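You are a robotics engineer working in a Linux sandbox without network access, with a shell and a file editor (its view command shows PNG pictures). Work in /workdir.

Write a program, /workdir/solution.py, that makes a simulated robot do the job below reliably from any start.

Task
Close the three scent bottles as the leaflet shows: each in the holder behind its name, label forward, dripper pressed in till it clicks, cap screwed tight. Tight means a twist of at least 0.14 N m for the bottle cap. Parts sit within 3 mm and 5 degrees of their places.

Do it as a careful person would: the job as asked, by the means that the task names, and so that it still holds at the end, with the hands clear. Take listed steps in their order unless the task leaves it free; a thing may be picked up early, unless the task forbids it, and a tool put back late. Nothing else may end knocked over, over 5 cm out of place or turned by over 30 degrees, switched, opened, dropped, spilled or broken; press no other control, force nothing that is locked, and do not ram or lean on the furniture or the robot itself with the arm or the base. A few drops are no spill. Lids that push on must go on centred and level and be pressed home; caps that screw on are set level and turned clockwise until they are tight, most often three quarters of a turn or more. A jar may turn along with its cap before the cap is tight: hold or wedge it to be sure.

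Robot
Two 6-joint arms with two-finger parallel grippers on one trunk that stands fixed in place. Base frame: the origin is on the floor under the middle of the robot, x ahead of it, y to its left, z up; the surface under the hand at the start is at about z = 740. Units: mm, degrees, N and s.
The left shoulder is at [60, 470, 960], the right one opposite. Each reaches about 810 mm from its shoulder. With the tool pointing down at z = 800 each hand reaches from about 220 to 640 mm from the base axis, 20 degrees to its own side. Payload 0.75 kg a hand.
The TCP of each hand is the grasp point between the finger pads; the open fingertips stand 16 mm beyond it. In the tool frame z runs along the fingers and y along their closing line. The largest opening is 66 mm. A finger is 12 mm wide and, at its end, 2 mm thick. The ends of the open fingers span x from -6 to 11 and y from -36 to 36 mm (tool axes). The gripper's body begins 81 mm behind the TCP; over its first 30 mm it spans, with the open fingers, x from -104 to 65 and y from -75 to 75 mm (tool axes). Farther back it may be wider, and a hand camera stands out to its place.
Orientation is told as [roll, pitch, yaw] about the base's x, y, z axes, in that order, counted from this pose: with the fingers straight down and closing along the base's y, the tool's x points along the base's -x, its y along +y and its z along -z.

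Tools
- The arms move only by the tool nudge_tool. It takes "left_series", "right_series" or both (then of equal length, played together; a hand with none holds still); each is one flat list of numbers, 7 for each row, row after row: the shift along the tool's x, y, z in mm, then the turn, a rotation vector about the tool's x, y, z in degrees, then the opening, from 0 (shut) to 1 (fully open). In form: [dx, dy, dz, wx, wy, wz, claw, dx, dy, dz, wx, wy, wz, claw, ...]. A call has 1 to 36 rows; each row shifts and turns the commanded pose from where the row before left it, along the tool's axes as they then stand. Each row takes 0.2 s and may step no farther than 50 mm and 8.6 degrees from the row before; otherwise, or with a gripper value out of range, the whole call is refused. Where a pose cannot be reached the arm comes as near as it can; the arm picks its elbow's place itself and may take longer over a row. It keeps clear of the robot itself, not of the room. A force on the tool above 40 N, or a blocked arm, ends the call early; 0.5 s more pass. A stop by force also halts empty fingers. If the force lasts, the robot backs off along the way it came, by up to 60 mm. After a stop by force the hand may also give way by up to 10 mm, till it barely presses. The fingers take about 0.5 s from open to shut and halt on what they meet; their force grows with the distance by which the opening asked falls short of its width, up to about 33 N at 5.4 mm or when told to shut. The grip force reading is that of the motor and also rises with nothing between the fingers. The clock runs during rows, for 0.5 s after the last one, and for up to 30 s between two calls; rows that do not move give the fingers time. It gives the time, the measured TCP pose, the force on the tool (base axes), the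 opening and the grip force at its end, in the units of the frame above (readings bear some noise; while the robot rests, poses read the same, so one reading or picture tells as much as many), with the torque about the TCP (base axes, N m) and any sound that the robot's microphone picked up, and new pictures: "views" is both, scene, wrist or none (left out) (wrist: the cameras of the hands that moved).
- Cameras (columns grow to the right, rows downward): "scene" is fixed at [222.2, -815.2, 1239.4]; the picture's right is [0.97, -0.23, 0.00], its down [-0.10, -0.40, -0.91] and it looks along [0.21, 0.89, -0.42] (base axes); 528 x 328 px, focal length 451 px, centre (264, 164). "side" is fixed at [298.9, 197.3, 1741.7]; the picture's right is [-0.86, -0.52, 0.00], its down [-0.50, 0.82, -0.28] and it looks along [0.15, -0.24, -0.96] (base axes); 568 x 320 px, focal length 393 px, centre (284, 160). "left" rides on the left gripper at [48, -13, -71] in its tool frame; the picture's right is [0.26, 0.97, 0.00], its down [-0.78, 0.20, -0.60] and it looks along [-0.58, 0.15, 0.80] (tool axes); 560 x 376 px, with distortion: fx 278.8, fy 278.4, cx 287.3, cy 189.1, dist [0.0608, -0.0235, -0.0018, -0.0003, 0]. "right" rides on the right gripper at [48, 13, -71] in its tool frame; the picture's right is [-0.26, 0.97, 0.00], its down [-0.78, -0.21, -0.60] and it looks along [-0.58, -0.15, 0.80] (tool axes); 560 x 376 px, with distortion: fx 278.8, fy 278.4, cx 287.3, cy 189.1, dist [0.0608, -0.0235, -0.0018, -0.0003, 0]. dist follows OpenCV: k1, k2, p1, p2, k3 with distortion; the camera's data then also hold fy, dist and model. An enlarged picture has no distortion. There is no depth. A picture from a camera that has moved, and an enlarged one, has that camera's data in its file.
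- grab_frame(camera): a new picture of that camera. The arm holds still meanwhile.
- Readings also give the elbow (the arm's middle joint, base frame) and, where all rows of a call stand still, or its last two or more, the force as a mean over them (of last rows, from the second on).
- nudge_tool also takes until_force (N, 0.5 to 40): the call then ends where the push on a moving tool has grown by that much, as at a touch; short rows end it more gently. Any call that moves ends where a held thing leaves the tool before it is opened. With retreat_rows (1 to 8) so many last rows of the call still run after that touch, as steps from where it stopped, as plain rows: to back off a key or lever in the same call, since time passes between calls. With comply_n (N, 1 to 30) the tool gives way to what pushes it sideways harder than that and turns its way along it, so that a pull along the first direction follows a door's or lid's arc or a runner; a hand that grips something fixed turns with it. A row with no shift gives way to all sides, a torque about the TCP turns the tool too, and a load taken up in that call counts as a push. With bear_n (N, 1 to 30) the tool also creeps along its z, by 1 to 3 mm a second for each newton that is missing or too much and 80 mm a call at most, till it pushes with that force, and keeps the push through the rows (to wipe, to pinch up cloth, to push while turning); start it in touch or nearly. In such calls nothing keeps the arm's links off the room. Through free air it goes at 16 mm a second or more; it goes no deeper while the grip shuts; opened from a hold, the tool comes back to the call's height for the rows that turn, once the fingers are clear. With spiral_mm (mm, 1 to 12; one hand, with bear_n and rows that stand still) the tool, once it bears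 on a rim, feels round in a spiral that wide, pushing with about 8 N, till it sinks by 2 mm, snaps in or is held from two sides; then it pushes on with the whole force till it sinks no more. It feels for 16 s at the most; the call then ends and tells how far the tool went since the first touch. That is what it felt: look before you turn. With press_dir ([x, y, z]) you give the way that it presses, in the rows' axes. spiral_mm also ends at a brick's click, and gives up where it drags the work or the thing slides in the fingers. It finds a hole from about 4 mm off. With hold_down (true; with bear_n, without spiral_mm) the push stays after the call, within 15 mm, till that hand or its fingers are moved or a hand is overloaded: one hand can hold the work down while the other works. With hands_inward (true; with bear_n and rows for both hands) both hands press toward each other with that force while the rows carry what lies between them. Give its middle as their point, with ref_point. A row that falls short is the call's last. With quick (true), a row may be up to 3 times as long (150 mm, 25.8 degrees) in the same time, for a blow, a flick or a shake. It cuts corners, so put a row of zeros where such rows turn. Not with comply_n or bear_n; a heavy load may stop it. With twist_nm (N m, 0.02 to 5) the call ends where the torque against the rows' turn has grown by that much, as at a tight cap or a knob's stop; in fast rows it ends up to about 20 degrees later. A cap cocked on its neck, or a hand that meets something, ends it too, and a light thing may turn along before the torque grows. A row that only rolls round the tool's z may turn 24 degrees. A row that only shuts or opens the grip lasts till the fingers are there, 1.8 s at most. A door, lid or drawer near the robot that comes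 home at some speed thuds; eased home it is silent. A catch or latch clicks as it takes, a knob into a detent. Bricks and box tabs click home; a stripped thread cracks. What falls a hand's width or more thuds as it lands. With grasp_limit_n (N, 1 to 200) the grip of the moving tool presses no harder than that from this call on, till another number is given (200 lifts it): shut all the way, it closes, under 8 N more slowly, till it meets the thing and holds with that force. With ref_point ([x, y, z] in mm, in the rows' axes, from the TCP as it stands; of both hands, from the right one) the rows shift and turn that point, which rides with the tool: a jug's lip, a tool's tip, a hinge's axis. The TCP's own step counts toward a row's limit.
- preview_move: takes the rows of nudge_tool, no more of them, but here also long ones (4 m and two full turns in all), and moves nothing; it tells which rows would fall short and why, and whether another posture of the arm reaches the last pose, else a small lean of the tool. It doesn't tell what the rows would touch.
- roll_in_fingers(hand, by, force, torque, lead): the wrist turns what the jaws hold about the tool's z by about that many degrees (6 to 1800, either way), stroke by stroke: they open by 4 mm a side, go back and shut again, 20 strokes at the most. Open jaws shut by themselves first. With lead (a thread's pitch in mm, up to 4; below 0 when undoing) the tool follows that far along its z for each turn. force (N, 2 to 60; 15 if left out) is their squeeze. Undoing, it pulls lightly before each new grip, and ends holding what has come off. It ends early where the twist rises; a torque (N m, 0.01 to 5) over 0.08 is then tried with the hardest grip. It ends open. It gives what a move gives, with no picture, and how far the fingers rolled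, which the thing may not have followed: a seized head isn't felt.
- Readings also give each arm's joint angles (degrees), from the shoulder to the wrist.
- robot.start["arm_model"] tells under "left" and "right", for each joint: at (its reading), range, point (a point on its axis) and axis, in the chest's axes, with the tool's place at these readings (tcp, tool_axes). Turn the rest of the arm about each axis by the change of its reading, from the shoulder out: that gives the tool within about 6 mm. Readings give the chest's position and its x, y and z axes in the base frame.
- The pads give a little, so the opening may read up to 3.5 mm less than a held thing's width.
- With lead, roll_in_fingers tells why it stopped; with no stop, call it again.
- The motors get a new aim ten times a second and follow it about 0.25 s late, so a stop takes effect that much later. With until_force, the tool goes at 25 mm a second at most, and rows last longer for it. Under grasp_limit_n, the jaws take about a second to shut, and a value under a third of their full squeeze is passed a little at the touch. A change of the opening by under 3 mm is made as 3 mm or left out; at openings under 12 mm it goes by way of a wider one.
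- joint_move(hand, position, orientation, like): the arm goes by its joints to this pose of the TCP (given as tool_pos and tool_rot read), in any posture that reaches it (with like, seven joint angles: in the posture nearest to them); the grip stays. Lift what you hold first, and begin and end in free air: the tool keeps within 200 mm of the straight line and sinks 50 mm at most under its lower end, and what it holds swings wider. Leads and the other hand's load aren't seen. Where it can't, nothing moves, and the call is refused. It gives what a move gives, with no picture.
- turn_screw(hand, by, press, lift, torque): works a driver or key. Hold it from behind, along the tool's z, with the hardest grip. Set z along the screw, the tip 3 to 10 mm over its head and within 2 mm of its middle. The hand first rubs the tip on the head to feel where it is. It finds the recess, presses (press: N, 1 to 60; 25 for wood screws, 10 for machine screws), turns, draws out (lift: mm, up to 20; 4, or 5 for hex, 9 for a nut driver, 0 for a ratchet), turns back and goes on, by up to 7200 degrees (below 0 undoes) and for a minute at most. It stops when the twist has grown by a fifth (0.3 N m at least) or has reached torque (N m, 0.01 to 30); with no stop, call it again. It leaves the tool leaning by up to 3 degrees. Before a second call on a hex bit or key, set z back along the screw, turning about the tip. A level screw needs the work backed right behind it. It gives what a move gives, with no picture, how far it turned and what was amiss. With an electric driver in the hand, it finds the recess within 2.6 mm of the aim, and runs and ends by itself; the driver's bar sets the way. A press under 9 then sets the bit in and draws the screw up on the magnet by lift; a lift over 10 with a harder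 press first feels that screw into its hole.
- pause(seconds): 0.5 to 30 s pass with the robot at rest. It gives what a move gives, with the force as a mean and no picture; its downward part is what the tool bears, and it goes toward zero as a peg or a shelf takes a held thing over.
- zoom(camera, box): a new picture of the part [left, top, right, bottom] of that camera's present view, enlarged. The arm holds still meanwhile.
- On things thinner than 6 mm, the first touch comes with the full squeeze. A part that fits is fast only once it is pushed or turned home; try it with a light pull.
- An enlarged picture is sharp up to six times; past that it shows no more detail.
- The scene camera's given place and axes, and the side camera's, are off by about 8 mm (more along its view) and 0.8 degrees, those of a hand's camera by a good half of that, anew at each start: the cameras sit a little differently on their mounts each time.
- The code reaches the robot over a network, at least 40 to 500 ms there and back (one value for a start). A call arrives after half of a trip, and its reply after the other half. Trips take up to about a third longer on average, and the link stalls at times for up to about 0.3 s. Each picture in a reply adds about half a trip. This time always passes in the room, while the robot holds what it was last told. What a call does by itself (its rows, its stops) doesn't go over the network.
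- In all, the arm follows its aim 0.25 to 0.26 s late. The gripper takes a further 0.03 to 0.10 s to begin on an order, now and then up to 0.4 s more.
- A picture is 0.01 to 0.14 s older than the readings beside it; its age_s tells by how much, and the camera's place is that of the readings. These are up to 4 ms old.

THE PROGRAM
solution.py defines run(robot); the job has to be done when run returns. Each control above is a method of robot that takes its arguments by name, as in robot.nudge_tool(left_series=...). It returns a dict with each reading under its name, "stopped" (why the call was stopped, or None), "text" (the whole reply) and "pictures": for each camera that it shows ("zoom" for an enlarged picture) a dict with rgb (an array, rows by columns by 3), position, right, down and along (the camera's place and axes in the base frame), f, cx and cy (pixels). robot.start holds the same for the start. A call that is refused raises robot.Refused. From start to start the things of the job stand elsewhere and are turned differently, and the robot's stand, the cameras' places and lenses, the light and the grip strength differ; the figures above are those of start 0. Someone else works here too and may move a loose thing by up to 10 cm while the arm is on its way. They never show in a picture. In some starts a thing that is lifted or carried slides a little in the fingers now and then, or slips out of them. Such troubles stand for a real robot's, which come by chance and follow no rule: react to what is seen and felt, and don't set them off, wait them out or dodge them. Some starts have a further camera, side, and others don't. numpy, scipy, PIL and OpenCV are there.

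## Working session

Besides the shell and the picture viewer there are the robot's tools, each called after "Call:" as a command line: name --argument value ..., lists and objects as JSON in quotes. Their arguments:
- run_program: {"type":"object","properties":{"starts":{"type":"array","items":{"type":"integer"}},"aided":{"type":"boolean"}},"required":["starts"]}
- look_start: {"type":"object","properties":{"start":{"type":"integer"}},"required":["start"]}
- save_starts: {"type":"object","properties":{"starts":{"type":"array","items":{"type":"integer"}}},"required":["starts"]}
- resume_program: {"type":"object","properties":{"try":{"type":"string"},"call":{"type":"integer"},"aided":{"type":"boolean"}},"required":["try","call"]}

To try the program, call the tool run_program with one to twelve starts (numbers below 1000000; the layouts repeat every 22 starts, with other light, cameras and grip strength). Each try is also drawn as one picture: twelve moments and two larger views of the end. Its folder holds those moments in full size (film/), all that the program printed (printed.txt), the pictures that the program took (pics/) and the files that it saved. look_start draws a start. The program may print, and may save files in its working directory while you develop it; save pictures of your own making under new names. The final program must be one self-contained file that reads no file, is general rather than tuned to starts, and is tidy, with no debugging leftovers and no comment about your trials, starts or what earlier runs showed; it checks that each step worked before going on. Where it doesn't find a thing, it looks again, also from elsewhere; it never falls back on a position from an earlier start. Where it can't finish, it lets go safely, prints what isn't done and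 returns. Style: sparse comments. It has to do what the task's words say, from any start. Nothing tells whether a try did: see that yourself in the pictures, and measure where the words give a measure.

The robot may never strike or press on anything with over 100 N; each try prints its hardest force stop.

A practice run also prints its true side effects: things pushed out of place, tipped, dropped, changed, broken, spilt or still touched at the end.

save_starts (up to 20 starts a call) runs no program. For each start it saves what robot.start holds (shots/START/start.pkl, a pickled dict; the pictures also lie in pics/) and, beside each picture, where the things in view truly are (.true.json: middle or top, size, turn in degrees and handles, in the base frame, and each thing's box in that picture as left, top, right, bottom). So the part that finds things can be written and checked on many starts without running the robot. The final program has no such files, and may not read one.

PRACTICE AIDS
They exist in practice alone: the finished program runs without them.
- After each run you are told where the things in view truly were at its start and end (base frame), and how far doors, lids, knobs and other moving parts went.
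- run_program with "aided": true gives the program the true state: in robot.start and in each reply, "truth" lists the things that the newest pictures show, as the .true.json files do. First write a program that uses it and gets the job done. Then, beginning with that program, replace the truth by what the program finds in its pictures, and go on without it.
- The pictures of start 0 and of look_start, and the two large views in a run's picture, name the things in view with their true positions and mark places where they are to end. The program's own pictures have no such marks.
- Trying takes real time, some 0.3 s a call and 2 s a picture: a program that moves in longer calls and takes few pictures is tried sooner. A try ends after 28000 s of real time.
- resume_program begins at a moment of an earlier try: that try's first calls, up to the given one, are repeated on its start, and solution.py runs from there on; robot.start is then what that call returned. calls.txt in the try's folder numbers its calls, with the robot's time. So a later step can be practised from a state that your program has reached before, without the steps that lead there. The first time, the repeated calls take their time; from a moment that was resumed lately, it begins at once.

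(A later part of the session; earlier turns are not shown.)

```bash
cd /workdir && cat src/c_view.py src/d_arm.py
```

```text
# ---------------------------------------------------------------- pictures and model fitting

def camera_pose(picture):
    axes = np.array([picture["right"], picture["down"], picture["along"]]).T
    return Pose(Rotation.from_matrix(axes).as_matrix(), picture["position"])


def sample(image, uv, border=0.0):
    flat = np.ascontiguousarray(uv, np.float32).reshape(-1, 2)
    size = len(flat)
    grid = np.pad(flat, ((0, -size % 512 + 512), (0, 0))).reshape(-1, 512, 2)
    out = cv2.remap(image, grid, None, cv2.INTER_LINEAR, borderValue=(border,) * 3)
    return out.reshape(-1, *image.shape[2:])[:size].reshape(uv.shape[:-1] + image.shape[2:])


def depth_inside(polygon, points):
    """How far the points lie inside a convex polygon; negative outside."""
    side = unit(np.roll(polygon, -1, 0) - polygon)
    inward = np.c_[-side[:, 1], side[:, 0]]
    return (points @ inward.T - (polygon * inward).sum(1)).min(1)


class View:
    """A picture with its camera's pose; screens are solids, such as fingers, that spoil edges."""

    def __init__(self, picture, pose=None, slack=(0,) * 6, screens=()):
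        self.rgb = np.asarray(picture["rgb"])
        self.image = cv2.GaussianBlur(self.rgb.astype(np.float32), (0, 0), 0.7)
        self.focal = vec(picture["f"], picture.get("fy") or picture["f"])
        self.centre = vec(picture["cx"], picture["cy"])
        self.size = vec(self.rgb.shape[1], self.rgb.shape[0])
        dist = picture.get("dist")
        self.dist = None if dist is None else np.array(dist, float)
        self.pose = pose or camera_pose(picture)
        self.slack, self.screens = np.array(slack, float), list(screens)

    def flat(self, points):
        local = (points - self.pose.p) @ self.pose.R
        return local[..., :2] / np.maximum(local[..., 2:], 1e-3)

    def depth(self, points):
        return (points - self.pose.p) @ self.pose.R[:, 2]

    def pixel(self, xy):
        xy = np.clip(xy, -30, 30)
        if self.dist is not None:
            k1, k2, p1, p2 = self.dist[:4]
            x, y = np.clip(xy[..., 0], -2, 2), np.clip(xy[..., 1], -2, 2)
            r2 = np.minimum(x * x + y * y, 2.2)
            xy = xy * (1 + k1 * r2 + k2 * r2 * r2)[..., None] + np.stack(
                [2 * p1 * x * y + p2 * (r2 + 2 * x * x), p1 * (r2 + 2 * y * y) + 2 * p2 * x * y], -1)
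        return xy * self.focal + self.centre

    def project(self, points):
        return self.pixel(self.flat(points))

    def within(self, uv, margin=2.0):
        return ((uv >= margin) & (uv <= self.size - 1 - margin)).all(-1)

    def hull(self, points):
        """The outline of a convex solid, and the points that make it."""
        points = points[self.depth(points) > 3]
        if len(points) < 4:
            return None, None
        xy = self.flat(points)
        index = cv2.convexHull((xy * 1000).astype(np.float32), returnPoints=False)[:, 0]
        index = index[norm(xy[index] - xy[np.roll(index, 1)]) > 1e-6]
        return (xy[index], points[index]) if len(index) > 2 else (None, None)

    def mask(self, solids, grow=2):
        out = np.zeros(self.rgb.shape[:2], np.uint8)
        for solid in solids:
            polygon, _ = self.hull(solid)
            if polygon is not None:
                dense = polygon[:, None] + np.linspace(0, 1, 8)[:-1, None] * (np.roll(polygon, -1, 0) - polygon)[:, None]
                cv2.fillPoly(out, [np.round(self.pixel(dense.reshape(-1, 2))).astype(np.int32)], 1)
        return cv2.dilate(out, np.ones((2 * grow + 1,) * 2, np.uint8)) > 0


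def outline_samples(view, body, others, spacing):
    """Visible edge samples of a body: points, outward directions in the picture, colour weights."""
    hulls = [view.hull(solid) for solid in body.solids()]
    if any(polygon is None for polygon, _ in hulls):
        return None
    margin = 1.5 / view.focal[0]
    points, outward, colours = [np.zeros((0, 3))], [np.zeros((0, 2))], [np.zeros((0, 3))]
    for k, (polygon, corners) in enumerate(hulls if body.shape.colour is not None else ()):
        side = np.roll(polygon, -1, 0) - polygon
        ends = np.cumsum(norm(side)) * view.focal[0]
        at = np.linspace(0, ends[-1], int(np.clip(ends[-1] / spacing, 12, 140)), endpoint=False)
        i = np.searchsorted(ends, at, side="right")
        share = 1 - (ends[i] - at) / (norm(side)[i] * view.focal[0])
        found = corners[i] + share[:, None] * (np.roll(corners, -1, 0)[i] - corners[i])
        keep = np.ones(len(found), bool)
        for other, _ in hulls[:k] + hulls[k + 1:]:
            keep &= depth_inside(other, view.flat(found)) < -margin
        points.append(found[keep])
        outward.append(unit(side[i][keep])[:, ::-1] * vec(1, -1))
        colours.append(np.tile(body.shape.colour, (keep.sum(), 1)))
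    for where, out, facing, colour in body.shape.marks:
        where, out, facing = body.pose(where), out @ body.pose.R.T, body.pose.R @ facing
        if unit(view.pose.p - where.mean(0)) @ facing > 0.22:
            xy = view.flat(where)
            across = unit(view.flat(where + 0.2 * np.cross(out, facing)) - xy)[:, ::-1] * vec(1, -1)
            points.append(where)
            outward.append(across * np.sign(((view.flat(where + 0.2 * out) - xy) * across).sum(1))[:, None])
            colours.append(np.tile(colour, (len(where), 1)))
    points, outward, colours = np.vstack(points), np.vstack(outward), np.vstack(colours)
    xy = view.flat(points)
    keep = view.within(view.pixel(xy), 4)
    for polygon, distance in others:
        if keep.any():
            keep &= (depth_inside(polygon, xy) < -2.5 * margin) | (view.depth(points) < distance)
    return (points[keep], outward[keep], colours[keep]) if keep.sum() > 3 else None


def find_edges(view, uv, outward, colours, reach):
    """Offsets along the normals to the best colour step, and how clear each step is."""
    steps = np.arange(-np.ceil(reach) - 1.5, np.ceil(reach) + 1.6, 0.5)
    tangent = outward[:, ::-1] * vec(1, -1)
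    grid = (uv[:, None, None] + steps[:, None, None] * outward[:, None, None]
            + vec(-1.2, 0, 1.2)[:, None] * tangent[:, None, None])
    profile = sample(view.image, np.clip(grid, 0, view.size - 1)).mean(2)
    change = (profile[:, :-3] - profile[:, 3:]) / (profile.mean((1, 2)) + 25)[:, None, None]
    score = np.maximum((change * colours[:, None]).sum(2), 0.35 * norm(change))
    at = (steps[:-3] + steps[3:]) / 2
    peak = np.zeros(score.shape, bool)
    peak[:, 1:-1] = (score[:, 1:-1] >= score[:, :-2]) & (score[:, 1:-1] > score[:, 2:])
    worth = np.where(peak, np.sqrt(score) * np.exp(-0.4 * (at / reach) ** 2), 0)
    rows, i = np.arange(len(uv)), np.clip(worth.argmax(1), 1, len(at) - 2)
    before, best, after = score[rows, i - 1], score[rows, i], score[rows, i + 1]
    offset = at[i] + 0.25 * np.clip((before - after) / np.minimum(before - 2 * best + after, -1e-6), -1, 1)
    return offset, np.where(peak[rows, i], np.clip((best - 0.02) / 0.06, 0, 1), 0)


def edge_rows(view, points, outward):
    """Change of the edge offsets for a shift of the points, in pixels for each mm."""
    uv = view.project(points)
    return np.stack([((view.project(points + 0.1 * axis) - uv) * outward).sum(1) * 10 for axis in np.eye(3)], 1)


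def adjust(views, bodies, reaches=(4, 2.5, 1.5, 1, 1), blockers=()):
    """Move bodies and cameras, each within its slack, till the models lie on the pictures' edges."""
    items = list(bodies) + list(views)
    anchor = bodies[0].pose(bodies[0].pivot)
    slack = np.concatenate([item.slack for item in items])
    free = slack > 0
    moved = np.zeros(len(slack))
    for reach in reaches:
        pivots = [body.pose(body.pivot) for body in bodies] + [anchor] * len(views)
        rows, offsets, weights, scales, owners = [], [], [], [], []
        for v, view in enumerate(views, len(bodies)):
            screens = [(view.hull(solid)[0], -1e9, None) for solid in view.screens]
            screens += [(view.hull(solid)[0], view.depth(solid.mean(0)), body)
                        for body in list(bodies) + list(blockers) for solid in body.solids()]
            for b, body in enumerate(bodies):
                others = [(polygon, far) for polygon, far, owner in screens if polygon is not None and owner is not body]
                found = outline_samples(view, body, others, 5.0)
                if found is None:
                    continue
                points, outward, colours = found
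                zoom = view.focal[0] / np.median(view.depth(points))
                offset, clear = find_edges(view, view.project(points), outward, colours, np.clip(reach * zoom, 2, 30))
                shift = edge_rows(view, points, outward)
                row = np.zeros((len(points), len(slack)))
                for k, sign in ((b, 1), (v, -1)):
                    row[:, 6 * k:6 * k + 6] = sign * np.c_[np.radians(np.cross(points - pivots[k], shift)), shift]
                rows.append(row[:, free])
                offsets.append(offset)
                weights.append(clear)
                scales.append(np.full(len(points), 0.35 + 0.1 * zoom))
                owners.append(np.full(len(points), b))
        for body in bodies:
            body.match, body.seen = 0.0, 0
        if not rows:
            return
        A, r, clear, scale, owner = (np.concatenate(x) for x in (rows, offsets, weights, scales, owners))
        step = np.zeros(len(slack))
        rest = r
        for soft in max(reach, 1) * vec(2, 1.5, 1, 0.8, 0.7, 0.6) if free.any() else ():
            w = 0.25 * clear / scale ** 2 / (1 + (rest / (scale * soft * 1.5)) ** 2) ** 1.5
            prior = slack[free] ** -2
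            step[free] = np.linalg.solve((A.T * w) @ A + np.diag(prior), (A.T * w) @ r - prior * moved[free])
            rest = r - A @ step[free]
        moved += step
        for k, item in enumerate(items):
            item.pose = item.pose.turned(step[6 * k:6 * k + 3], pivots[k]).shifted(step[6 * k + 3:6 * k + 6])
        good = (np.abs(rest) < 2 * scale) * clear
        for b, body in enumerate(bodies):
            body.seen = int((owner == b).sum())
            body.match = float(good[owner == b].mean()) if body.seen else 0.0


# ---------------------------------------------------------------- arms

JOINTS = [0, 1, 3, 4, 5, 6]
STIFFNESS = np.radians(vec(43, 265, 227, 10, 37, 10))
WRIST_TO_TCP, UPPER_ARM, FOREARM, MAX_OPENING = 200.0, 305.8, 300.0, 66.0
ERROR_SLACK = np.r_[[2.5] * 6, 0.1, 0.15, 0.3, 0.7, 0.7, 0.3, [5.0] * 3, [0.6] * 3, [8.0] * 3, [0.8] * 3]


class Arm:
    """One arm. Poses are true ones; error holds what calibration found between them and the readings."""

    def __init__(self, robot, side):
        self.robot, self.side, self.sign = robot, side, 1 if side == "left" else -1
        start = robot.start
        model = start["arm_model"][side]
        chest = Pose(np.array(start["chest axes"]).T, start["chest position"])
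        self.zero = np.array(model["at"])[JOINTS]
        self.pivots = chest(np.array(model["point"])[JOINTS])
        self.axes = unit(np.array(model["axis"])[JOINTS] @ chest.R.T)
        self.crosses = np.array([np.cross(np.eye(3), axis) for axis in self.axes])
        self.home = chest @ Pose(Rotation.from_matrix(np.array(model["tool_axes"]).T).as_matrix(), model["tcp"])
        self.mount = self.home.inv() @ camera_pose(start["pictures"][side])
        self.set_error(np.zeros(len(ERROR_SLACK)))
        self.lag = {1: vec(0.2, 0.6, 0.45, 0.25, 0.3, 0.35), -1: -vec(0.2, 1.7, 0.45, 0.25, 0.3, 0.35)}
        self.q = self.zero.copy()
        self.read(start)
        self.command, self.aim = self.q.copy(), self.chain(self.q)[0]
        self.claw, self.lost_aim = min(self.opening / MAX_OPENING, 1.0), False
        self.held = None

    # kinematics

    def set_error(self, error):
        self.error = error
        self.base = Pose().turned(error[9:12], self.pivots[1]).shifted(error[12:15])
        self.camera = Pose(turn(error[15:18]) @ self.mount.R, self.mount.p + error[18:21])
        self.shoulder = self.base(self.pivots[1])

    def chain(self, q):
        """The tool's pose as the readings have it, with each joint's pivot and axis."""
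        angle = np.radians(q - self.zero)[:, None, None]
        turns = np.eye(3) + np.sin(angle) * self.crosses + (1 - np.cos(angle)) * (self.crosses @ self.crosses)
        R, p = np.eye(3), np.zeros(3)
        pivots, axes = np.empty((6, 3)), np.empty((6, 3))
        for j in range(6):
            pivots[j], axes[j] = R @ self.pivots[j] + p, R @ self.axes[j]
            R = R @ turns[j]
            p = pivots[j] - R @ self.pivots[j]
        return Pose(R @ self.home.R, R @ self.home.p + p), pivots, axes

    def jacobian(self, q):
        tool, pivots, axes = self.chain(q)
        return np.vstack([np.cross(axes, tool.p - pivots).T, axes.T])

    def weight_torques(self, q):
        tool, pivots, axes = self.chain(q)
        centres = np.array([(pivots[1] + 2 * pivots[2]) / 3, (pivots[2] + pivots[4]) / 2, (pivots[4] + tool.p) / 2])
        return vec(*[np.cross((centres[k:] - pivots[j]).sum(0), -0.008 * UP) @ axes[j]
                     for k, j in enumerate((1, 2, 4))])

    def forward(self, q, torques=None):
        true = q + self.error[:6]
        true[[1, 2, 4]] += self.error[6:9] * (self.weight_torques(q) if torques is None else torques)
        return self.base @ self.chain(true)[0] @ Pose(p=self.error[21:24])

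    def solve(self, pose, q, forward=None):
        q = np.array(q, float)
        for _ in range(25):
            now = (forward or self.forward)(q)
            miss = np.r_[(pose.p - now.p) / 200, np.radians(turn_of(pose.R @ now.R.T))]
            if np.abs(miss).max() < 3e-5:
                return q
            J = self.jacobian(q) / vec(200, 200, 200, 1, 1, 1)[:, None]
            step = np.degrees(np.linalg.solve(J.T @ J + 1e-5 * np.eye(6), J.T @ miss))
            q += step * min(1, 15 / np.abs(step).max())
        raise Trouble(f"the {self.side} arm cannot reach {pose.p.round()}")

    def room(self, p, R):
        """How far (mm or degrees) tool poses lie inside the arm's comfortable range; negative outside."""
        along = R[..., 2]
        wrist = p - WRIST_TO_TCP * along - self.shoulder
        span = norm(wrist)
        azimuth = np.radians(heading_of(wrist))
        bend = np.arccos(np.clip((span ** 2 + FOREARM ** 2 - UPPER_ARM ** 2) / (2 * span * FOREARM), -1, 1))
        slope = np.arcsin(wrist[..., 2] / span) - bend
        out = np.stack([np.cos(azimuth), np.sin(azimuth), 0 * azimuth], -1)
        forearm = np.cos(slope)[..., None] * out + np.sin(slope)[..., None] * UP
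        under = np.sin(slope)[..., None] * out - np.cos(slope)[..., None] * UP
        pitch = np.degrees(np.arccos(np.clip((along * forearm).sum(-1), -1, 1)))
        roll = np.degrees(np.arctan2((along * np.cross(UP, out)).sum(-1), (along * under).sum(-1)))
        spin = np.degrees(np.arccos(np.clip((R[..., 1] * unit(np.cross(forearm, along))).sum(-1), -1, 1)))
        return np.min([590 - span, 2 * (pitch - 20), 2 * (112 - pitch), 115 - np.abs(roll), 160 - spin, span - 250], 0)

    # readings and rows

    def read(self, reply):
        self.reply = reply
        angles = reply[self.side + "_tool_rot"]
        told = Pose(Rotation.from_euler("xyz", angles, degrees=True).as_matrix() @ TOOL_DOWN, reply[self.side + "_tool_pos"])
        q = np.array(reply[self.side + "_joint angles"])[JOINTS]
        J = self.jacobian(q) / vec(1, 1, 1, 0.004, 0.004, 0.004)[:, None]
        now = self.chain(q)[0]
        miss = np.r_[told.p - now.p, np.radians(turn_of(told.R @ now.R.T)) / 0.004]
        self.q = q + np.degrees(np.linalg.solve(J.T @ J + 4e3 * np.eye(6), J.T @ miss))
        self.opening, self.grip = reply[self.side + "_opening"], reply[self.side + "_finger_force"]
        self.force = np.array(reply[self.side + "_wrist_force"], float)
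        self.torque = np.array(reply[self.side + "_wrist_torque"], float)

    @property
    def pose(self):
        return self.forward(self.q)

    @property
    def attitude(self):
        """Heading and tilt of the tool."""
        R = self.pose.R
        heading = float(heading_of(np.cross(R[:, 1], UP)))
        return heading, float(np.degrees(np.arctan2(R[:, 2] @ turn(UP * heading)[:, 0], -R[2, 2])))

    def send(self, commands, still=0, **options):
        """Play joint commands as rows, one or more for each. Returns why the call stopped, or None."""
        rows, aims = [], []
        aim = self.aim
        for command in commands:
            target = self.chain(command)[0]
            shift, twist = target.p - aim.p, turn_of(aim.R.T @ target.R)
            n = int(max(norm(shift) / 45, norm(twist) / 8)) + 1
            for _ in range(n):
                rows.append([*(aim.R.T @ shift / n), *(twist / n), self.claw])
                aim = Pose(aim.R @ turn(twist / n), aim.p + shift / n)
                aims.append((aim, command))
        rows += [[0] * 6 + [self.claw]] * still
        aims += [(aim, commands[-1] if len(commands) else self.command)] * still
        for i in range(0, len(rows), 36):
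            series = [float(x) for row in rows[i:i + 36] for x in row]
            self.read(self.robot.nudge_tool(**{self.side + "_series": series}, **options))
            self.aim, self.command = aims[min(i + 36, len(rows)) - 1]
            if self.reply["stopped"]:
                self.command, self.aim, self.lost_aim = self.q.copy(), self.chain(self.q)[0], True
                return self.reply["stopped"]
        return None

    def regain_aim(self):
        """In free air, after a stop: make the commanded pose a known one again."""
        if self.lost_aim:
            aim = self.chain(self.q)[0]
            angles = Rotation.from_matrix(aim.R @ TOOL_DOWN).as_euler("xyz", degrees=True)
            try:
                reply = self.robot.joint_move(hand=self.side, position=aim.p.tolist(), orientation=angles.tolist(),
                                              like=list(self.reply[self.side + "_joint angles"]))
            except self.robot.Refused:
                return
            self.command, self.aim, self.lost_aim = self.q.copy(), aim, False
            self.read(reply)

    def edge(self, way):
        return np.where(way > 0, self.lag[1], self.lag[-1])

    def give(self, q, force=(0, 0, 0), torque=(0, 0, 0)):
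        """The joint offsets that make the tool exert this force and torque."""
        return self.jacobian(q).T @ np.r_[np.array(force) / 1000, torque] / STIFFNESS

    def follow(self, poses, force=(0, 0, 0), learn=True, **options):
        """Go through the poses, a row each, leading every joint by its friction lag."""
        path = [self.q]
        for pose in poses:
            path.append(self.solve(pose, path[-1]))
        lead = np.clip(self.command - self.q, self.lag[-1], self.lag[1])
        commands = []
        for before, q in zip(path, path[1:]):
            lead = lead + (self.edge(q - before) - lead) * np.clip(np.abs(q - before) / 0.06, 0, 1)
            commands.append(q + lead + self.give(q, force))
        stopped = self.send(commands, **options)
        if learn and not stopped and len(path) > 3:
            way = np.sign(path[-1] - path[-2])
            self.learn(way, (way * (path[-1] - path[-4]) > 0.3) & (way * (path[-1] - path[0]) > 1), 0.4)
        return stopped

    def learn(self, way, moved, rate):
        for j in np.flatnonzero(moved):
            lag = self.lag[int(way[j])]
            lag[j] += rate * (way[j] * np.clip(way[j] * (self.command[j] - self.q[j]), -0.3, 3.5) - lag[j])

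    def miss(self, target, point=(0, 0, 0)):
        now, point = self.pose, np.array(point, float)
        return target(point) - now(point), turn_of(target.R @ now.R.T)

    def correct(self, target, force=(0, 0, 0), learn=True):
        """One step of feedback towards a pose close by."""
        goal, before = self.solve(target, self.q), self.q
        way = np.where(goal > before, 1, -1)
        off = np.abs(goal - before) > vec(0.02, 0.02, 0.03, 0.08, 0.06, 0.2)
        push = self.give(goal, force)
        rest = before + np.clip(self.command - before - push, 0.6 * self.lag[-1], 0.6 * self.lag[1])
        stopped = self.send([np.where(off, goal + self.edge(way), rest) + push])
        if learn and not stopped:
            moved = way * (self.q - before) > 0.3 * np.minimum(np.abs(goal - before), 0.15)
            self.learn(way, off & moved, 0.5)
            for j in np.flatnonzero(off & ~moved):
                self.lag[way[j]][j] = way[j] * min(way[j] * self.lag[way[j]][j] + 0.08, 3.5)
        return stopped

    def settle(self, target, within=0.6, degrees=0.6, point=(0, 0, 0), tries=10):
        for attempt in range(tries):
            shift, twist = self.miss(target, point)
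            allowed = 1 + attempt / tries
            if norm(shift) < within * allowed and norm(twist) < degrees * allowed:
                return True
            self.check(self.correct(target))
        return False

    def check(self, stopped):
        if stopped:
            raise Trouble(f"the {self.side} arm was stopped: {stopped}")

    def line(self, target, speed=30.0, start=None):
        """Poses on the straight way to a target, easing in and out."""
        start = start or self.pose
        shift, twist = target.p - start.p, turn_of(target.R @ start.R.T)
        n = int(1.5 * max(norm(shift) / speed, 4 * norm(twist) / speed)) + 2
        return [Pose(turn(twist * s) @ start.R, start.p + shift * s)
                for s in 0.5 - 0.5 * np.cos(np.linspace(0, np.pi, n + 1)[1:])]

    def move(self, target, speed=30.0):
        self.check(self.follow(self.line(target, speed)))

    def sweep(self, p, heading, tilt, speed=35.0):
        """Go straight to a place; the heading turns the way that the wrist allows."""
        start, (heading0, tilt0) = self.pose.p, self.attitude
        middle = heading_of((start + p) / 2 - self.shoulder)
        heading0 = middle + wrap(heading0 - heading_of(start - self.shoulder)) + wrap(heading_of(start - self.shoulder) - middle)
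        heading = middle + wrap(heading - heading_of(p - self.shoulder)) + wrap(heading_of(p - self.shoulder) - middle)
        n = int(1.5 * max(norm(p - start) / speed, 5 * abs(heading - heading0) / speed, 5 * abs(tilt - tilt0) / speed)) + 2
        poses = []
        for s in 0.5 - 0.5 * np.cos(np.linspace(0, np.pi, n + 1)[1:]):
            pose = Pose(tool_axes(heading0 + s * (heading - heading0), tilt0 + s * (tilt - tilt0)), start + s * (p - start))
            poses.append(self.pulled_in(pose, 597))
        self.check(self.follow(poses))

    def pulled_in(self, pose, span):
        """The pose, drawn level towards the shoulder as far as needed to bring the wrist within a span."""
        wrist = pose.p - WRIST_TO_TCP * pose.R[:, 2] - self.shoulder
        excess = norm(wrist[:2]) - np.sqrt(max(span ** 2 - wrist[2] ** 2, 1))
        return pose.shifted(-max(excess, 0) * unit(wrist * vec(1, 1, 0)))

    def set_opening(self, millimetres, **options):
        self.claw = float(np.clip(millimetres / MAX_OPENING, 0, 1))
        return self.send([], still=2, **options)

    # pictures

    def finger_solids(self):
        pose = self.pose
        return [pose(part) for part in finger_parts(self.opening)]

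    def snap(self, region=None):
        """A picture of the hand's camera; enlarged to the given points, if any."""
        self.read(self.robot.pause(seconds=0.5))
        pose = self.pose @ self.camera
        if region is None:
            picture = self.robot.grab_frame(camera=self.side)["pictures"][self.side]
        else:
            whole = View(self.robot.start["pictures"][self.side], pose)
            uv = np.clip(whole.project(region), 0, whole.size)
            half = np.maximum((uv.max(0) - uv.min(0)) / 2, whole.size / 10)
            centre = np.clip((uv.max(0) + uv.min(0)) / 2, half, whole.size - half)
            frame = [int(round(x)) for x in (*(centre - half), *(centre + half))]
            picture = self.robot.zoom(camera=self.side, box=frame)["pictures"]["zoom"]
        view = View(picture, pose, screens=self.finger_solids())
        view.arm, view.q, view.opening = self, self.q, self.opening
        return view
```

```bash
cd /workdir && cat src/e_calib.py src/f_cell.py dev/dbg.py dev/t1.py dev/build.py dev/vis0.py dev/mont.py
```

```text
# ---------------------------------------------------------------- calibration on the holder

def plane_grid(x, y, z, step):
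    X, Y = np.meshgrid(np.arange(x[0], x[1], step), np.arange(y[0], y[1], step), indexing="ij")
    return np.stack([X, Y, np.full(X.shape, float(z))], -1)


def tag_masks(image):
    r, g, b = np.moveaxis(image / (image.sum(-1, keepdims=True) + 30), -1, 0)
    return [(g - r > 0.04) & (g - b > 0.04), (b - r > 0.08) & (b - g > 0.01), (r - g > 0.2) & (g - b < 0.09)]


def spot_holder(view, orders, x=(350, 700), y=(-330, 280), yaws=range(-20, 21, 4)):
    """Search for the row of three name tags. Returns score, colour order, pose and apparent scale."""
    grid = plane_grid(x, y, TABLE + HOLDER_HEIGHT, 2.0)
    masks = [mask.astype(np.float32) for mask in tag_masks(sample(view.image, view.project(grid)))]
    dx, dy = np.meshgrid(np.arange(-20, 21) * 2.0, np.arange(-24, 25) * 2.0, indexing="ij")
    best = (0.0, None, None, 1.0)
    for yaw, scale in itertools.product(yaws, (0.9, 1.0, 1.1)):
        R = turn(UP * yaw)
        across, along = np.abs(dx * R[0, 0] + dy * R[1, 0]) / scale, np.abs(dx * R[0, 1] + dy * R[1, 1]) / scale
        inside, near = (across < 11) & (along < 33), (across < 18) & (along < 40)
        kernel = (np.where(inside, 1, -1.0 * near) / inside.sum()).astype(np.float32)
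        fits = [np.clip(cv2.filter2D(mask, -1, kernel, borderType=cv2.BORDER_CONSTANT), -0.2, 1) for mask in masks]
        pitch = np.round(R[:2, 1] * POCKET_PITCH * scale / 2).astype(int)
        for order in orders:
            score = sum(np.roll(fits[scent], pitch * (slot - 1), (0, 1)) for slot, scent in enumerate(order))
            if score.max() > best[0]:
                tag = grid[np.unravel_index(score.argmax(), score.shape)]
                best = (float(score.max()), order, Pose(R, tag + R @ vec(TAG_AHEAD, 0, -HOLDER_HEIGHT)), scale)
    return best


def fit_fingers(views):
    """Where the open fingertips are in the camera's own axes, from pictures with changing background."""
    arm, opening = views[0].arm, views[0].opening
    view = View(arm.robot.start["pictures"][arm.side], arm.mount)
    view.image = np.mean([v.image for v in views], 0)
    share = np.linspace(0.12, 0.88, 12)[:, None]
    lines = [(edge + vec(0, opening / 2, 0)) * vec(1, side, 1) for side in (-1, 1) for edge in FINGER_EDGES]
    points = np.vstack([a + share * (b - a) for a, b in lines])
    ahead = points + np.repeat([unit(b - a) for a, b in lines], len(share), 0)
    inside = np.repeat([vec(2, side * (opening / 2 + 2), 0) for side in (-1, 1)], 3 * len(share), 0)

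    def outward():
        normal = unit(view.project(ahead) - view.project(points))[:, ::-1] * vec(1, -1)
        return normal * np.sign(((view.project(points) - view.project(inside)) * normal).sum(1))[:, None]

    def place(x):
        view.pose = Pose(turn(x[:3]) @ arm.mount.R, arm.mount.p + x[3:])

    grey = cv2.GaussianBlur(np.log(view.image[..., 0] + 20), (0, 0), 1.5)
    shifts = box(np.arange(-20, 21, 1.5), np.arange(-14, 15, 1.0), np.arange(-22, 23, 1.5))
    uv, normal = view.project(points[::2] - shifts[:, None]), outward()[::2]
    contrast = np.minimum(sample(grey, uv + 3 * normal) - sample(grey, uv - 3 * normal), 0.6).mean(1)
    x = np.r_[0, 0, 0, shifts[contrast.argmax()]]
    for reach in (6, 4, 3, 2):
        place(x)
        uv, normal = view.project(points), outward()
        offset, clear = find_edges(view, uv, normal, np.tile(DARK, (len(uv), 1)), reach)

        def residual(x):
            place(x)
            return np.r_[(((view.project(points) - uv) * normal).sum(1) - offset) * clear, 1.5 * x[:3]]

        x = least_squares(residual, x, loss="soft_l1", f_scale=0.3).x
    place(x)
    tips = np.array([[3.5, -opening / 2, 16], [3.5, opening / 2, 16]])
    return tips, view.pose.inv()(tips), view.pose


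def locate_camera(view, holder, order):
    """Correct a view's pose by the holder in it. Returns whether the holder was seen well."""
    x, y = holder.pose.p[:2]
    score, _, seen, scale = spot_holder(view, [order], (x - 140, x + 70), (y - 200, y + 200),
                                        holder.pose.yaw + np.arange(-9, 10, 3))
    if score < 0.9:
        return False
    top = UP * HOLDER_HEIGHT
    local = seen.inv() @ view.pose
    placed = holder.pose @ Pose(local.R, top + (local.p - top) / scale)
    view.screens = [(placed @ view.pose.inv())(solid) for solid in view.screens]
    view.pose = placed
    for reaches in ((6, 5, 4), (3, 2, 1.5, 1, 1)):
        before, view.slack = view.pose, vec(5, 5, 5, 20, 20, 20)
        adjust([view], [holder], reaches)
        view.screens = [(view.pose @ before.inv())(solid) for solid in view.screens]
    view.slack = np.zeros(6)
    return holder.match > 0.6 and holder.seen > 110


def calibrate(arms, sights, fingers, holder):
    """Fit both arms' errors, and the holder's place, to camera poses measured against the holder."""
    n = len(ERROR_SLACK)
    centre = UP * HOLDER_HEIGHT
    torques = [view.arm.weight_torques(view.q) for view, _ in sights]

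    def residual(x):
        placed = standing(x[0], x[1], TABLE, x[2]).inv()
        out = []
        for k, arm in enumerate(arms):
            arm.set_error(x[3 + k * n:3 + (k + 1) * n])
            tips, measured, _ = fingers[arm.side]
            out += [arm.error / ERROR_SLACK, (arm.camera.inv()(tips) - measured).ravel() / 0.2]
        for (view, measured), torque in zip(sights, torques):
            camera = placed @ view.arm.forward(view.q, torque) @ view.arm.camera
            out += [(camera.inv()(centre) - measured.inv()(centre)) / 0.4, turn_of(camera.R @ measured.R.T) / 0.12]
        return np.concatenate(out)

    x = np.r_[holder.pose.p[:2], holder.pose.yaw, np.concatenate([arm.error for arm in arms])]
    x = least_squares(residual, x, loss="soft_l1", f_scale=2.0, x_scale=np.r_[5, 5, 1, ERROR_SLACK, ERROR_SLACK],
                      ftol=1e-4, max_nfev=25).x
    misses = residual(x)[-6 * len(sights):].reshape(-1, 6)
    holder.pose = standing(x[0], x[1], TABLE, x[2])
    return np.sqrt((misses ** 2).mean(1))


# ---------------------------------------------------------------- the work place

CALIBRATION_VIEWS = ((0, 8, 935), (25, 25, 920), (-20, 38, 905), (-45, 30, 910), (-45, 8, 950), (-70, 42, 905),
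                     (-90, 25, 925), (-105, 10, 960))


class Cell:
    def __init__(self, robot):
        self.robot = robot
        self.arms = [Arm(robot, "left"), Arm(robot, "right")]
        self.holder, self.order = None, None
        self.views = []

    def other(self, arm):
        return self.arms[arm is self.arms[0]]

    def park(self, arm):
        arm.sweep(vec(340, 380 * arm.sign, 990), -20 * arm.sign, 5, 45)

    def aimed(self, arm, target, heading, tilt, height):
        """The reachable tool pose at this height that comes nearest to showing the target between the fingers."""
        R = tool_axes(heading, tilt)
        sight = R @ unit(vec(0, 0, 22) - arm.camera.p)
        camera = R @ arm.camera.p + UP * height
        p = target + sight * (camera[2] - target[2]) / sight[2] - R @ arm.camera.p
        return arm.pulled_in(Pose(R, p), 575)

    def find_holder(self):
        orders = list(itertools.permutations(range(3)))
        found = [spot_holder(View(picture), orders) for picture in self.robot.start["pictures"].values()]
        for arm, y in itertools.product(self.arms, (40, 160, -60)):
            if max(f[0] for f in found) > 1.6:
                break
            self.park(self.other(arm))
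            arm.sweep(vec(370, y * arm.sign, 990), -10 * arm.sign, 15)
            found.append(spot_holder(arm.snap(), orders))
        score, self.order, pose, _ = max(found, key=lambda f: f[0])
        if score < 1.2:
            raise Trouble("the holder was not found")
        self.holder = Body(holder_shape(self.order), pose)

    def calibrate(self):
        sights, fingers = [], {}
        target = self.holder.pose(vec(-20, 0, HOLDER_HEIGHT))
        for arm in self.arms:
            self.park(self.other(arm))
            arm.set_opening(MAX_OPENING)
            views = []
            for heading, tilt, height in CALIBRATION_VIEWS:
                pose = self.aimed(arm, target, heading * arm.sign, tilt, height)
                if arm.room(pose.p, pose.R) > 0:
                    arm.sweep(pose.p, heading * arm.sign, tilt)
                    views.append(arm.snap())
            fingers[arm.side] = fit_fingers(views)
            for view in views:
                view.pose = arm.forward(view.q) @ fingers[arm.side][2]
                if locate_camera(view, self.holder, self.order):
                    sights.append((view, self.holder.pose.inv() @ view.pose))
            if sum(view.arm is arm for view, _ in sights) < 4:
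                raise Trouble(f"the {arm.side} camera did not see the holder well enough")
            self.views += views
        misses = calibrate(self.arms, sights, fingers, self.holder)
        note("calibration", misses, self.holder.pose.p, self.holder.pose.yaw, *[arm.error for arm in self.arms])
        for view in self.views:
            tool = view.arm.forward(view.q)
            view.pose, view.screens = tool @ view.arm.camera, [tool(part) for part in finger_parts(view.opening)]


import pickle, time, traceback
np.set_printoptions(precision=2, suppress=True, linewidth=220)
REC = []
CLOCK = [0.0, 0]
def note(*a):
    print(f"[{CLOCK[0]:.0f}s #{CLOCK[1]}]", *[round(float(x), 2) if isinstance(x, (float, np.floating)) else x for x in a])
class Tap:
    def __init__(s, robot):
        s._r = robot; s.start = robot.start; s.Refused = robot.Refused; s.truth = robot.start.get('truth')
    def __getattr__(s, name):
        f = getattr(s._r, name)
        def call(**kw):
            r = f(**kw); CLOCK[1] += 1
            if 'time_s' in r: CLOCK[0] = r['time_s']
            if r.get('truth'): s.truth = r['truth']
            REC.append((name, kw, {k: v for k, v in r.items() if k != 'pictures'}, {c: {k: v for k, v in p.items() if k != 'rgb'} for c, p in (r.get('pictures') or {}).items()}))
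            known = ('time_s', 'left_', 'right_', 'chest', 'left joints', 'right joints', 'taken')
            extra = [l for l in r['text'].split('\n') if not l.startswith(known)]
            if extra and name not in ('zoom', 'grab_frame'): note('TEXT', name, extra)
            return r
        return call
def save(**kw):
    pickle.dump(dict(rec=REC, **kw), open('log.pkl', 'wb'))
def run(robot):
    robot=Tap(robot);c=Cell(robot);out={}
    try:
        t=time.process_time();c.find_holder();note(c.order,c.holder.pose.p,c.holder.pose.yaw,time.process_time()-t)
        c.calibrate();note(time.process_time()-t)
        for arm,slot in((c.arms[1],1),(c.arms[0],0)):
            c.park(c.other(arm))
            p=c.holder.pose(vec(0,(1-slot)*72,0))
            for h,th,dz in((-45,35,190),(-10,40,200),(-60,38,185)):
                T=Pose(tool_axes(h*arm.sign,th),p+UP*dz)
                arm.sweep(T.p,h*arm.sign,th);note('sweep',*arm.miss(T))
                for i in range(6): arm.correct(T);note('  corr',*arm.miss(T))
                for i in range(6):
                    T=T.shifted(-2*UP);arm.correct(T);note('  step',*arm.miss(T))
                for i in range(2):
                    T=T.shifted(-15*UP);arm.move(T,5);note('  move',*arm.miss(T))
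                note(arm.lag)
    except Exception: traceback.print_exc(file=__import__('sys').stdout)
    save(views=[(v.arm.side,v.q,v.pose.R,v.pose.p) for v in c.views],err=[a.error for a in c.arms])
import sys,glob
src=''.join(open(f).read() for f in sorted(glob.glob('/workdir/src/*.py')))
open('/workdir/dev/core.py','w').write(src)
if len(sys.argv)>1:
    extra=''.join(open('/workdir/dev/'+f).read() for f in sys.argv[1:] if f!='final')
    open('/workdir/solution.py','w').write(src+extra)
import numpy as np,cv2
from scipy.spatial.transform import Rotation as Rot
def rv(v): return Rot.from_rotvec(v).as_matrix()
class View:
    def __init__(s,p):
        s.p=p;s.rgb=p['rgb'];s.R=Rot.from_matrix(np.array([p['right'],p['down'],p['along']]).T).as_matrix();s.t=np.array(p['position'],float)
        s.f=np.array([p['f'],p.get('fy',p['f'])]);s.c=np.array([p['cx'],p['cy']]);s.dist=p.get('dist')
    def proj(s,P,R=None,t=None):
        R=s.R if R is None else R;t=s.t if t is None else t
        Q=(P-t)@R;z=np.maximum(Q[...,2],1e-3);x=Q[...,0]/z;y=Q[...,1]/z
        if s.dist is not None:
            k1,k2,p1,p2,_=s.dist;r2=np.minimum(x*x+y*y,2.2);g=1+k1*r2+k2*r2*r2
            x,y=x*g+2*p1*x*y+p2*(r2+2*x*x),y*g+p1*(r2+2*y*y)+2*p2*x*y
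        return np.stack([x,y],-1)*s.f+s.c
    def ray(s,uv):
        uv=np.array(uv,float).reshape(-1,1,2)
        K=np.array([[s.f[0],0,s.c[0]],[0,s.f[1],s.c[1]],[0,0,1]])
        xy=cv2.undistortPoints(uv,K,s.dist)[:,0]
        return np.c_[xy,np.ones(len(xy))]@s.R.T
    def hit(s,uv,z):
        d=s.ray(uv);return s.t+d*((z-s.t[2])/d[:,2:])
    def ortho(s,z,x0,x1,y0,y1,k):
        X,Y=np.meshgrid(np.arange(x1,x0,-1/k),np.arange(y1,y0,-1/k),indexing='ij')
        uv=s.proj(np.stack([X,Y,np.full_like(X,z)],-1)).astype('f4')
        return cv2.remap(s.rgb,uv[...,0],uv[...,1],cv2.INTER_CUBIC)
def loadpic(f):
    import json
    p=json.load(open(f[:-4]+'.json'));p['rgb']=cv2.imread(f)[...,::-1].copy()
    return {k:(np.array(v) if isinstance(v,list) else v) for k,v in p.items()}
import sys,pickle,numpy as np,cv2
def mont(ims,cols,scale=1):
    h=max(i.shape[0] for i in ims); w=max(i.shape[1] for i in ims)
    rows=(len(ims)+cols-1)//cols
    o=np.zeros((rows*h,cols*w,3),np.uint8)
    for k,i in enumerate(ims):
        o[k//cols*h:k//cols*h+i.shape[0],k%cols*w:k%cols*w+i.shape[1]]=i
    return cv2.resize(o,None,fx=scale,fy=scale,interpolation=cv2.INTER_CUBIC) if scale!=1 else o
if __name__=='__main__':
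    out=sys.argv[1];cols=int(sys.argv[2]);sc=float(sys.argv[3])
    cv2.imwrite(out,mont([cv2.imread(f) for f in sys.argv[4:]],cols,sc))
```

View /workdir/start0/pics/000_scene.png

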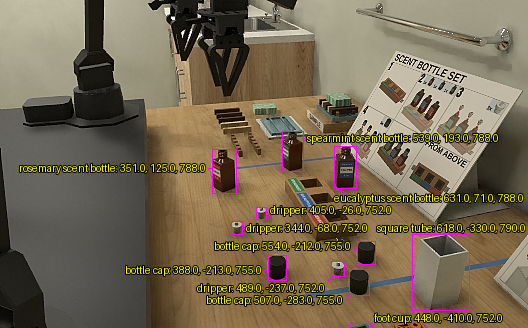

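View /workdir/start0/pics/000_side.png

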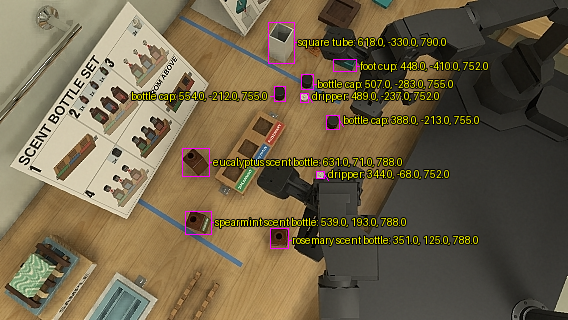

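```bash
cd /workdir && cat runs/006_start0/printed.txt | head -150; ls runs runs/004_start0/pics runs/002_start0/pics; cat shots/0/pics/*scene.true.json | head -150; ls shots/0 shots/0/pics
```

```text
[0s #0] (0, 1, 2) [545. -26. 740.] 0.0 1.26
[72s #52] calibration [0.55 0.3  0.91 0.18 0.87 0.91 0.55 0.62 0.48 0.43 0.6  0.43 0.57 1.51 0.84 0.31] [537.48 -33.07 740.  ] -0.0 [-1.    0.09 -0.44  3.69  1.03  1.81 -0.02  0.05 -0.16  0.03 -0.67  0.01  0.43  1.09 -6.73 -0.16  0.36  0.06 -2.98 -0.48  3.24  0.09  0.05  0.39] [ 0.81 -0.65 -0.61 -2.36  1.41 -1.44 -0.    0.02 -0.15 -0.49 -0.06  0.01 -0.43 -1.09 -7.74 -0.2   0.03 -0.39 -9.65 -2.31 11.27  0.33  0.24  0.54]
[72s #52] 5.71
[80s #54] sweep [-0.64 -0.04  4.57] [ 0.04 -0.25  0.08]
[81s #55]   corr [0.94 0.97 6.11] [ 0.73 -0.43  0.2 ]
[82s #56]   corr [-1.96  0.25  1.25] [ 0.04 -0.01  0.02]
[83s #57]   corr [ 0.32 -0.62  4.27] [ 0.02 -0.26  0.17]
[84s #58]   corr [-0.16  0.6   2.68] [ 0.12 -0.47  0.05]
[84s #59]   corr [-0.06  0.1   2.16] [ 0.17 -0.27  0.07]
[85s #60]   corr [-0.18  0.14  1.85] [ 0.22 -0.22  0.12]
[86s #61]   step [0.13 0.04 3.27] [ 0.02 -0.13  0.12]
[87s #62]   step [-0.15 -0.34 -0.22] [-0.05 -0.05  0.12]
[88s #63]   step [ 0.02 -0.4  -1.43] [-0.11  0.02  0.11]
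[89s #64]   step [-0.2   1.17  1.07] [ 0.03  0.11 -0.1 ]
[90s #65]   step [0.45 0.79 3.74] [ 0.22 -0.24  0.14]
[91s #66]   step [-0.75 -0.62 -0.51] [-0.26  0.17  0.15]
[92s #67]   move [-0.08  0.79  0.76] [ 0.32 -0.15 -0.03]
[94s #68]   move [0.06 0.41 0.87] [ 0.31 -0.16 -0.01]
[94s #68] {1: array([0.14, 0.72, 0.27, 0.02, 0.23, 0.08]), -1: array([-0.16, -1.97, -0.48, -0.06, -0.41, -0.08])}
[97s #69] sweep [-0.47  0.53  2.89] [ 0.34 -0.41  0.21]
[98s #70]   corr [-0.8  -0.34  3.37] [ 0.15 -0.14  0.06]
[98s #71]   corr [0.13 0.29 3.01] [ 0.14 -0.12  0.05]
[99s #72]   corr [ 1.19 -0.43  0.46] [-0.08 -0.35  0.08]
[100s #73]   corr [ 0.   -0.16  0.03] [-0.18 -0.07 -0.  ]
[101s #74]   corr [-0.45  0.51  3.11] [ 0.05 -0.13  0.19]
[102s #75]   corr [-0.73 -0.28  1.5 ] [ 0.13 -0.03 -0.03]
[103s #76]   step [-0.29 -0.48 -0.33] [-0.03  0.14 -0.08]
[104s #77]   step [ 0.68 -0.44  2.3 ] [-0.01 -0.25  0.1 ]
[105s #78]   step [-0.03  0.2   2.13] [ 0.   -0.24  0.  ]
[106s #79]   step [ 0.45 -0.29 -0.61] [-0.04  0.05 -0.03]
[106s #80]   step [ 0.19  0.13 -1.13] [-0.03  0.05  0.07]
[107s #81]   step [ 0.2 -0.   0.3] [-0.04  0.07 -0.04]
[109s #82]   move [-0.32  1.    2.15] [ 0.21 -0.17  0.28]
[111s #83]   move [-1.5  -0.41 -0.19] [ 0.22 -0.17  0.23]
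[111s #83] {1: array([ 0.24,  0.6 ,  0.66, -0.14, -0.06,  0.18]), -1: array([-0.2 , -2.26, -0.14, -0.22, -0.67, -0.01])}
[114s #84] sweep [0.95 1.81 3.46] [ 0.21 -0.07  0.2 ]
[115s #85]   corr [0.98 1.8  3.  ] [ 0.27 -0.12  0.2 ]
[116s #86]   corr [0.08 1.27 1.79] [ 0.17 -0.13  0.16]
[116s #87]   corr [-0.03  0.53  1.18] [ 0.06 -0.14  0.21]
[117s #88]   corr [ 0.29 -0.9  -6.55] [-0.6   0.31 -0.01]
[118s #89]   corr [-0.08  0.1   0.1 ] [ 0.09  0.11 -0.01]
[119s #90]   corr [-1.55  1.58 -1.22] [ 0.16 -0.02 -0.05]
[120s #91]   step [-0.41  0.06  2.78] [ 0.12 -0.37  0.28]
[121s #92]   step [0.61 0.69 5.78] [ 0.23 -0.37  0.21]
[122s #93]   step [0.58 0.02 1.37] [-0.   -0.21  0.2 ]
[123s #94]   step [-0.1  -1.26 -2.19] [-0.46  0.19 -0.07]
[124s #95]   step [1.3  0.84 1.98] [ 0.12 -0.04 -0.16]
[124s #96]   step [0.76 0.86 0.46] [ 0.1  -0.21  0.22]
[126s #97]   move [-1.11  1.04  2.69] [ 0.15 -0.09  0.45]
[128s #98]   move [-0.82  0.46  1.28] [0.31 0.01 0.04]
[128s #98] {1: array([0.25, 0.66, 0.33, 0.2 , 0.14, 0.01]), -1: array([-0.09, -2.06, -0.82, -0.24, -0.41, -0.29])}
[136s #100] sweep [1.3  0.2  0.58] [-0.14 -0.24  0.17]
[137s #101]   corr [-0.13  0.46 -0.99] [-0.2   0.12  0.15]
[138s #102]   corr [0.08 0.96 0.46] [0.11 0.07 0.2 ]
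[139s #103]   corr [ 0.66 -0.3   1.35] [-0.09 -0.32  0.03]
[140s #104]   corr [ 0.44 -0.27  1.14] [-0.03 -0.25  0.01]
[141s #105]   corr [-1.13  1.07 -1.54] [ 0.05  0.55 -0.1 ]
[142s #106]   corr [ 1.15 -0.55 -0.21] [-0.3  -0.39 -0.  ]
[142s #107]   step [-0.1   0.15  2.83] [-0.11 -0.44 -0.03]
[143s #108]   step [-0.11  0.06  2.81] [-0.23 -0.32  0.14]
[144s #109]   step [ 0.04 -0.02  2.94] [-0.1  -0.3   0.05]
[145s #110]   step [0.97 0.16 2.47] [-0.11 -0.3   0.03]
[146s #111]   step [-0.09 -0.61  2.24] [0.14 0.02 0.02]
[147s #112]   step [-1.23 -0.18 -2.17] [0.22 0.1  0.04]
[149s #113]   move [1.43 1.36 0.14] [-0.25 -0.17 -0.14]
[151s #114]   move [1.54 0.89 2.31] [-0.11 -0.31  0.18]
[151s #114] {1: array([ 0.41,  0.57,  0.6 , -0.15, -0.11,  0.73]), -1: array([-0.05, -1.7 , -0.62, -0.78, -0.63, -0.23])}
[153s #115] sweep [ 0.37  2.17 -0.38] [0.46 0.36 0.04]
[154s #116]   corr [ 0.55  1.8  -0.04] [ 0.37 -0.02  0.25]
[155s #117]   corr [-0.3   0.1  -1.84] [-0.23  0.01  0.36]
[156s #118]   corr [ 0.09  1.87 -0.25] [ 0.17  0.43 -0.03]
[157s #119]   corr [ 1.36 -0.73  3.24] [-0.56 -0.62  0.24]
[158s #120]   corr [-0.08  0.6   3.06] [ 0.06 -0.02  0.27]
[159s #121]   corr [1.02 1.75 0.22] [-0.01 -0.03  0.15]
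[160s #122]   step [ 0.86  1.39 -1.42] [ 0.13 -0.07  0.16]
[161s #123]   step [ 0.92 -0.21  0.76] [-0.29 -0.16  0.21]
[161s #124]   step [ 0.53 -0.54  2.14] [-0.4  -0.25  0.02]
[162s #125]   step [-0.06 -0.33  1.33] [ 0.09 -0.06 -0.34]
[163s #126]   step [ 0.63 -0.86  3.79] [-0.14 -0.08  0.02]
[164s #127]   step [ 0.73 -0.47  1.69] [ 0.08 -0.13 -0.08]
[166s #128]   move [-0.   -0.48  0.37] [-0.    0.02  0.  ]
[168s #129]   move [-0.26  0.87 -2.25] [ 0.04  0.06 -0.25]
[168s #129] {1: array([ 0.15,  0.53,  0.49, -0.26, -0.02,  0.25]), -1: array([-0.13, -1.99, -0.51, -0.53, -0.4 , -0.03])}
[171s #130] sweep [-0.08 -0.68  0.11] [-0.17 -0.13 -0.17]
[172s #131]   corr [-0.51 -0.19  0.36] [ 0.1   0.02 -0.01]
[173s #132]   corr [-0.82  0.46 -1.02] [0.06 0.18 0.19]
[173s #133]   corr [0.02 0.41 0.02] [ 0.14 -0.04  0.16]
[174s #134]   corr [ 1.18 -0.62  1.69] [ 0.01 -0.21  0.02]
[175s #135]   corr [ 0.62 -0.54  1.99] [-0.18 -0.12 -0.  ]
[176s #136]   corr [0.25 0.54 0.56] [-0.22  0.03  0.  ]
[177s #137]   step [ 0.41  1.27 -0.93] [0.24 0.18 0.1 ]
[178s #138]   step [ 0.72 -0.63  0.59] [-0.06  0.13  0.13]
[179s #139]   step [ 1.02 -1.42  2.22] [-0.44 -0.23  0.06]
[180s #140]   step [ 0.68 -1.04 -0.09] [-0.26 -0.15 -0.05]
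[180s #141]   step [-1.6   0.29 -1.77] [ 0.33  0.22 -0.46]
[181s #142]   step [1.58 1.93 1.13] [ 0.1  -0.22  0.27]
[183s #143]   move [-0.72  0.57 -1.99] [ 0.33 -0.01 -0.1 ]
[185s #144]   move [-0.75  0.5  -1.3 ] [-0.06  0.1  -0.09]
[185s #144] {1: array([ 0.19,  0.6 ,  0.34, -0.18, -0.13,  0.44]), -1: array([-0.21, -2.12, -0.55, -0.76, -0.29, -0.21])}
runs:
002_start0
003_start0
004_start0
005_start0
006_start0

runs/002_start0/pics:
000_left.json
000_left.png
000_right.json
000_right.png
000_scene.json
000_scene.png
000_side.json
000_side.png
001_zoom.json
001_zoom.png
002_zoom.json
002_zoom.png
003_zoom.json
003_zoom.png
004_zoom.json
004_zoom.png
005_zoom.json
005_zoom.png
006_zoom.json
006_zoom.png
007_zoom.json
007_zoom.png
008_zoom.json
008_zoom.png
009_zoom.json
009_zoom.png
010_zoom.json
010_zoom.png
011_zoom.json
011_zoom.png
012_zoom.json
012_zoom.png
013_zoom.json
013_zoom.png
014_zoom.json
014_zoom.png

runs/004_start0/pics:
000_left.json
000_left.png
000_right.json
000_right.png
000_scene.json
000_scene.png
000_side.json
000_side.png
374_left.json
374_left.png
375_zoom.json
375_zoom.png
380_right.json
380_right.png
381_zoom.json
381_zoom.png
385_right.json
385_right.png
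386_zoom.json
386_zoom.png
391_right.json
391_right.png
392_zoom.json
392_zoom.png
394_right.json
394_right.png
395_zoom.json
395_zoom.png
397_right.json
397_right.png
398_zoom.json
398_zoom.png
400_zoom.json
400_zoom.png
{"time_s": 0.0, "things": [{"name": "spearmint scent bottle", "centre": [539.0, 193.0, 788.0], "size": [40.0, 40.0, 96.0], "yaw": -77.0, "tilt": 0, "foot_top_z": [740.0, 836.0], "box": [282, 131, 303, 171]}, {"name": "eucalyptus scent bottle", "centre": [631.0, 71.0, 788.0], "size": [40.0, 40.0, 96.0], "yaw": -12.0, "tilt": 0, "foot_top_z": [740.0, 836.0], "box": [334, 146, 356, 188]}, {"name": "rosemary scent bottle", "centre": [351.0, 125.0, 788.0], "size": [40.0, 40.0, 96.0], "yaw": -63.0, "tilt": 0, "foot_top_z": [740.0, 836.0], "box": [212, 149, 236, 193]}, {"name": "dripper", "centre": [405.0, -26.0, 752.0], "size": [21.0, 21.0, 24.0], "yaw": -77.0, "tilt": 0, "foot_top_z": [740.0, 764.0], "box": [256, 207, 266, 219]}, {"name": "bottle cap", "centre": [388.0, -213.0, 755.0], "size": [30.0, 30.0, 30.0], "yaw": 76.0, "tilt": 0, "foot_top_z": [740.0, 770.0], "box": [268, 255, 286, 280]}, {"name": "dripper", "centre": [344.0, -68.0, 752.0], "size": [21.0, 21.0, 24.0], "yaw": 115.0, "tilt": 0, "foot_top_z": [740.0, 764.0], "box": [231, 221, 242, 234]}, {"name": "bottle cap", "centre": [554.0, -212.0, 755.0], "size": [30.0, 30.0, 30.0], "yaw": 72.0, "tilt": 0, "foot_top_z": [740.0, 770.0], "box": [357, 241, 375, 264]}, {"name": "dripper", "centre": [489.0, -237.0, 752.0], "size": [21.0, 21.0, 24.0], "yaw": 102.0, "tilt": 0, "foot_top_z": [740.0, 764.0], "box": [331, 261, 344, 276]}, {"name": "bottle cap", "centre": [507.0, -283.0, 755.0], "size": [30.0, 30.0, 30.0], "yaw": 104.0, "tilt": 0, "foot_top_z": [740.0, 770.0], "box": [349, 269, 369, 295]}, {"name":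 "foot cup", "centre": [448.0, -410.0, 752.0], "size": [58.0, 58.0, 25.0], "yaw": -86.0, "tilt": 0, "foot_top_z": [740.0, 765.0], "box": [350, 323, 370, 328]}, {"name": "square tube", "centre": [618.0, -330.0, 790.0], "size": [50.0, 50.0, 100.0], "yaw": -87.0, "tilt": 0, "foot_top_z": [740.0, 840.0], "box": [412, 234, 469, 310]}]}shots/0:
pics
start.pkl

shots/0/pics:
000_left.json
000_left.png
000_left.true.json
000_right.json
000_right.png
000_right.true.json
000_scene.json
000_scene.png
000_scene.true.json
000_side.json
000_side.png
000_side.true.json
```

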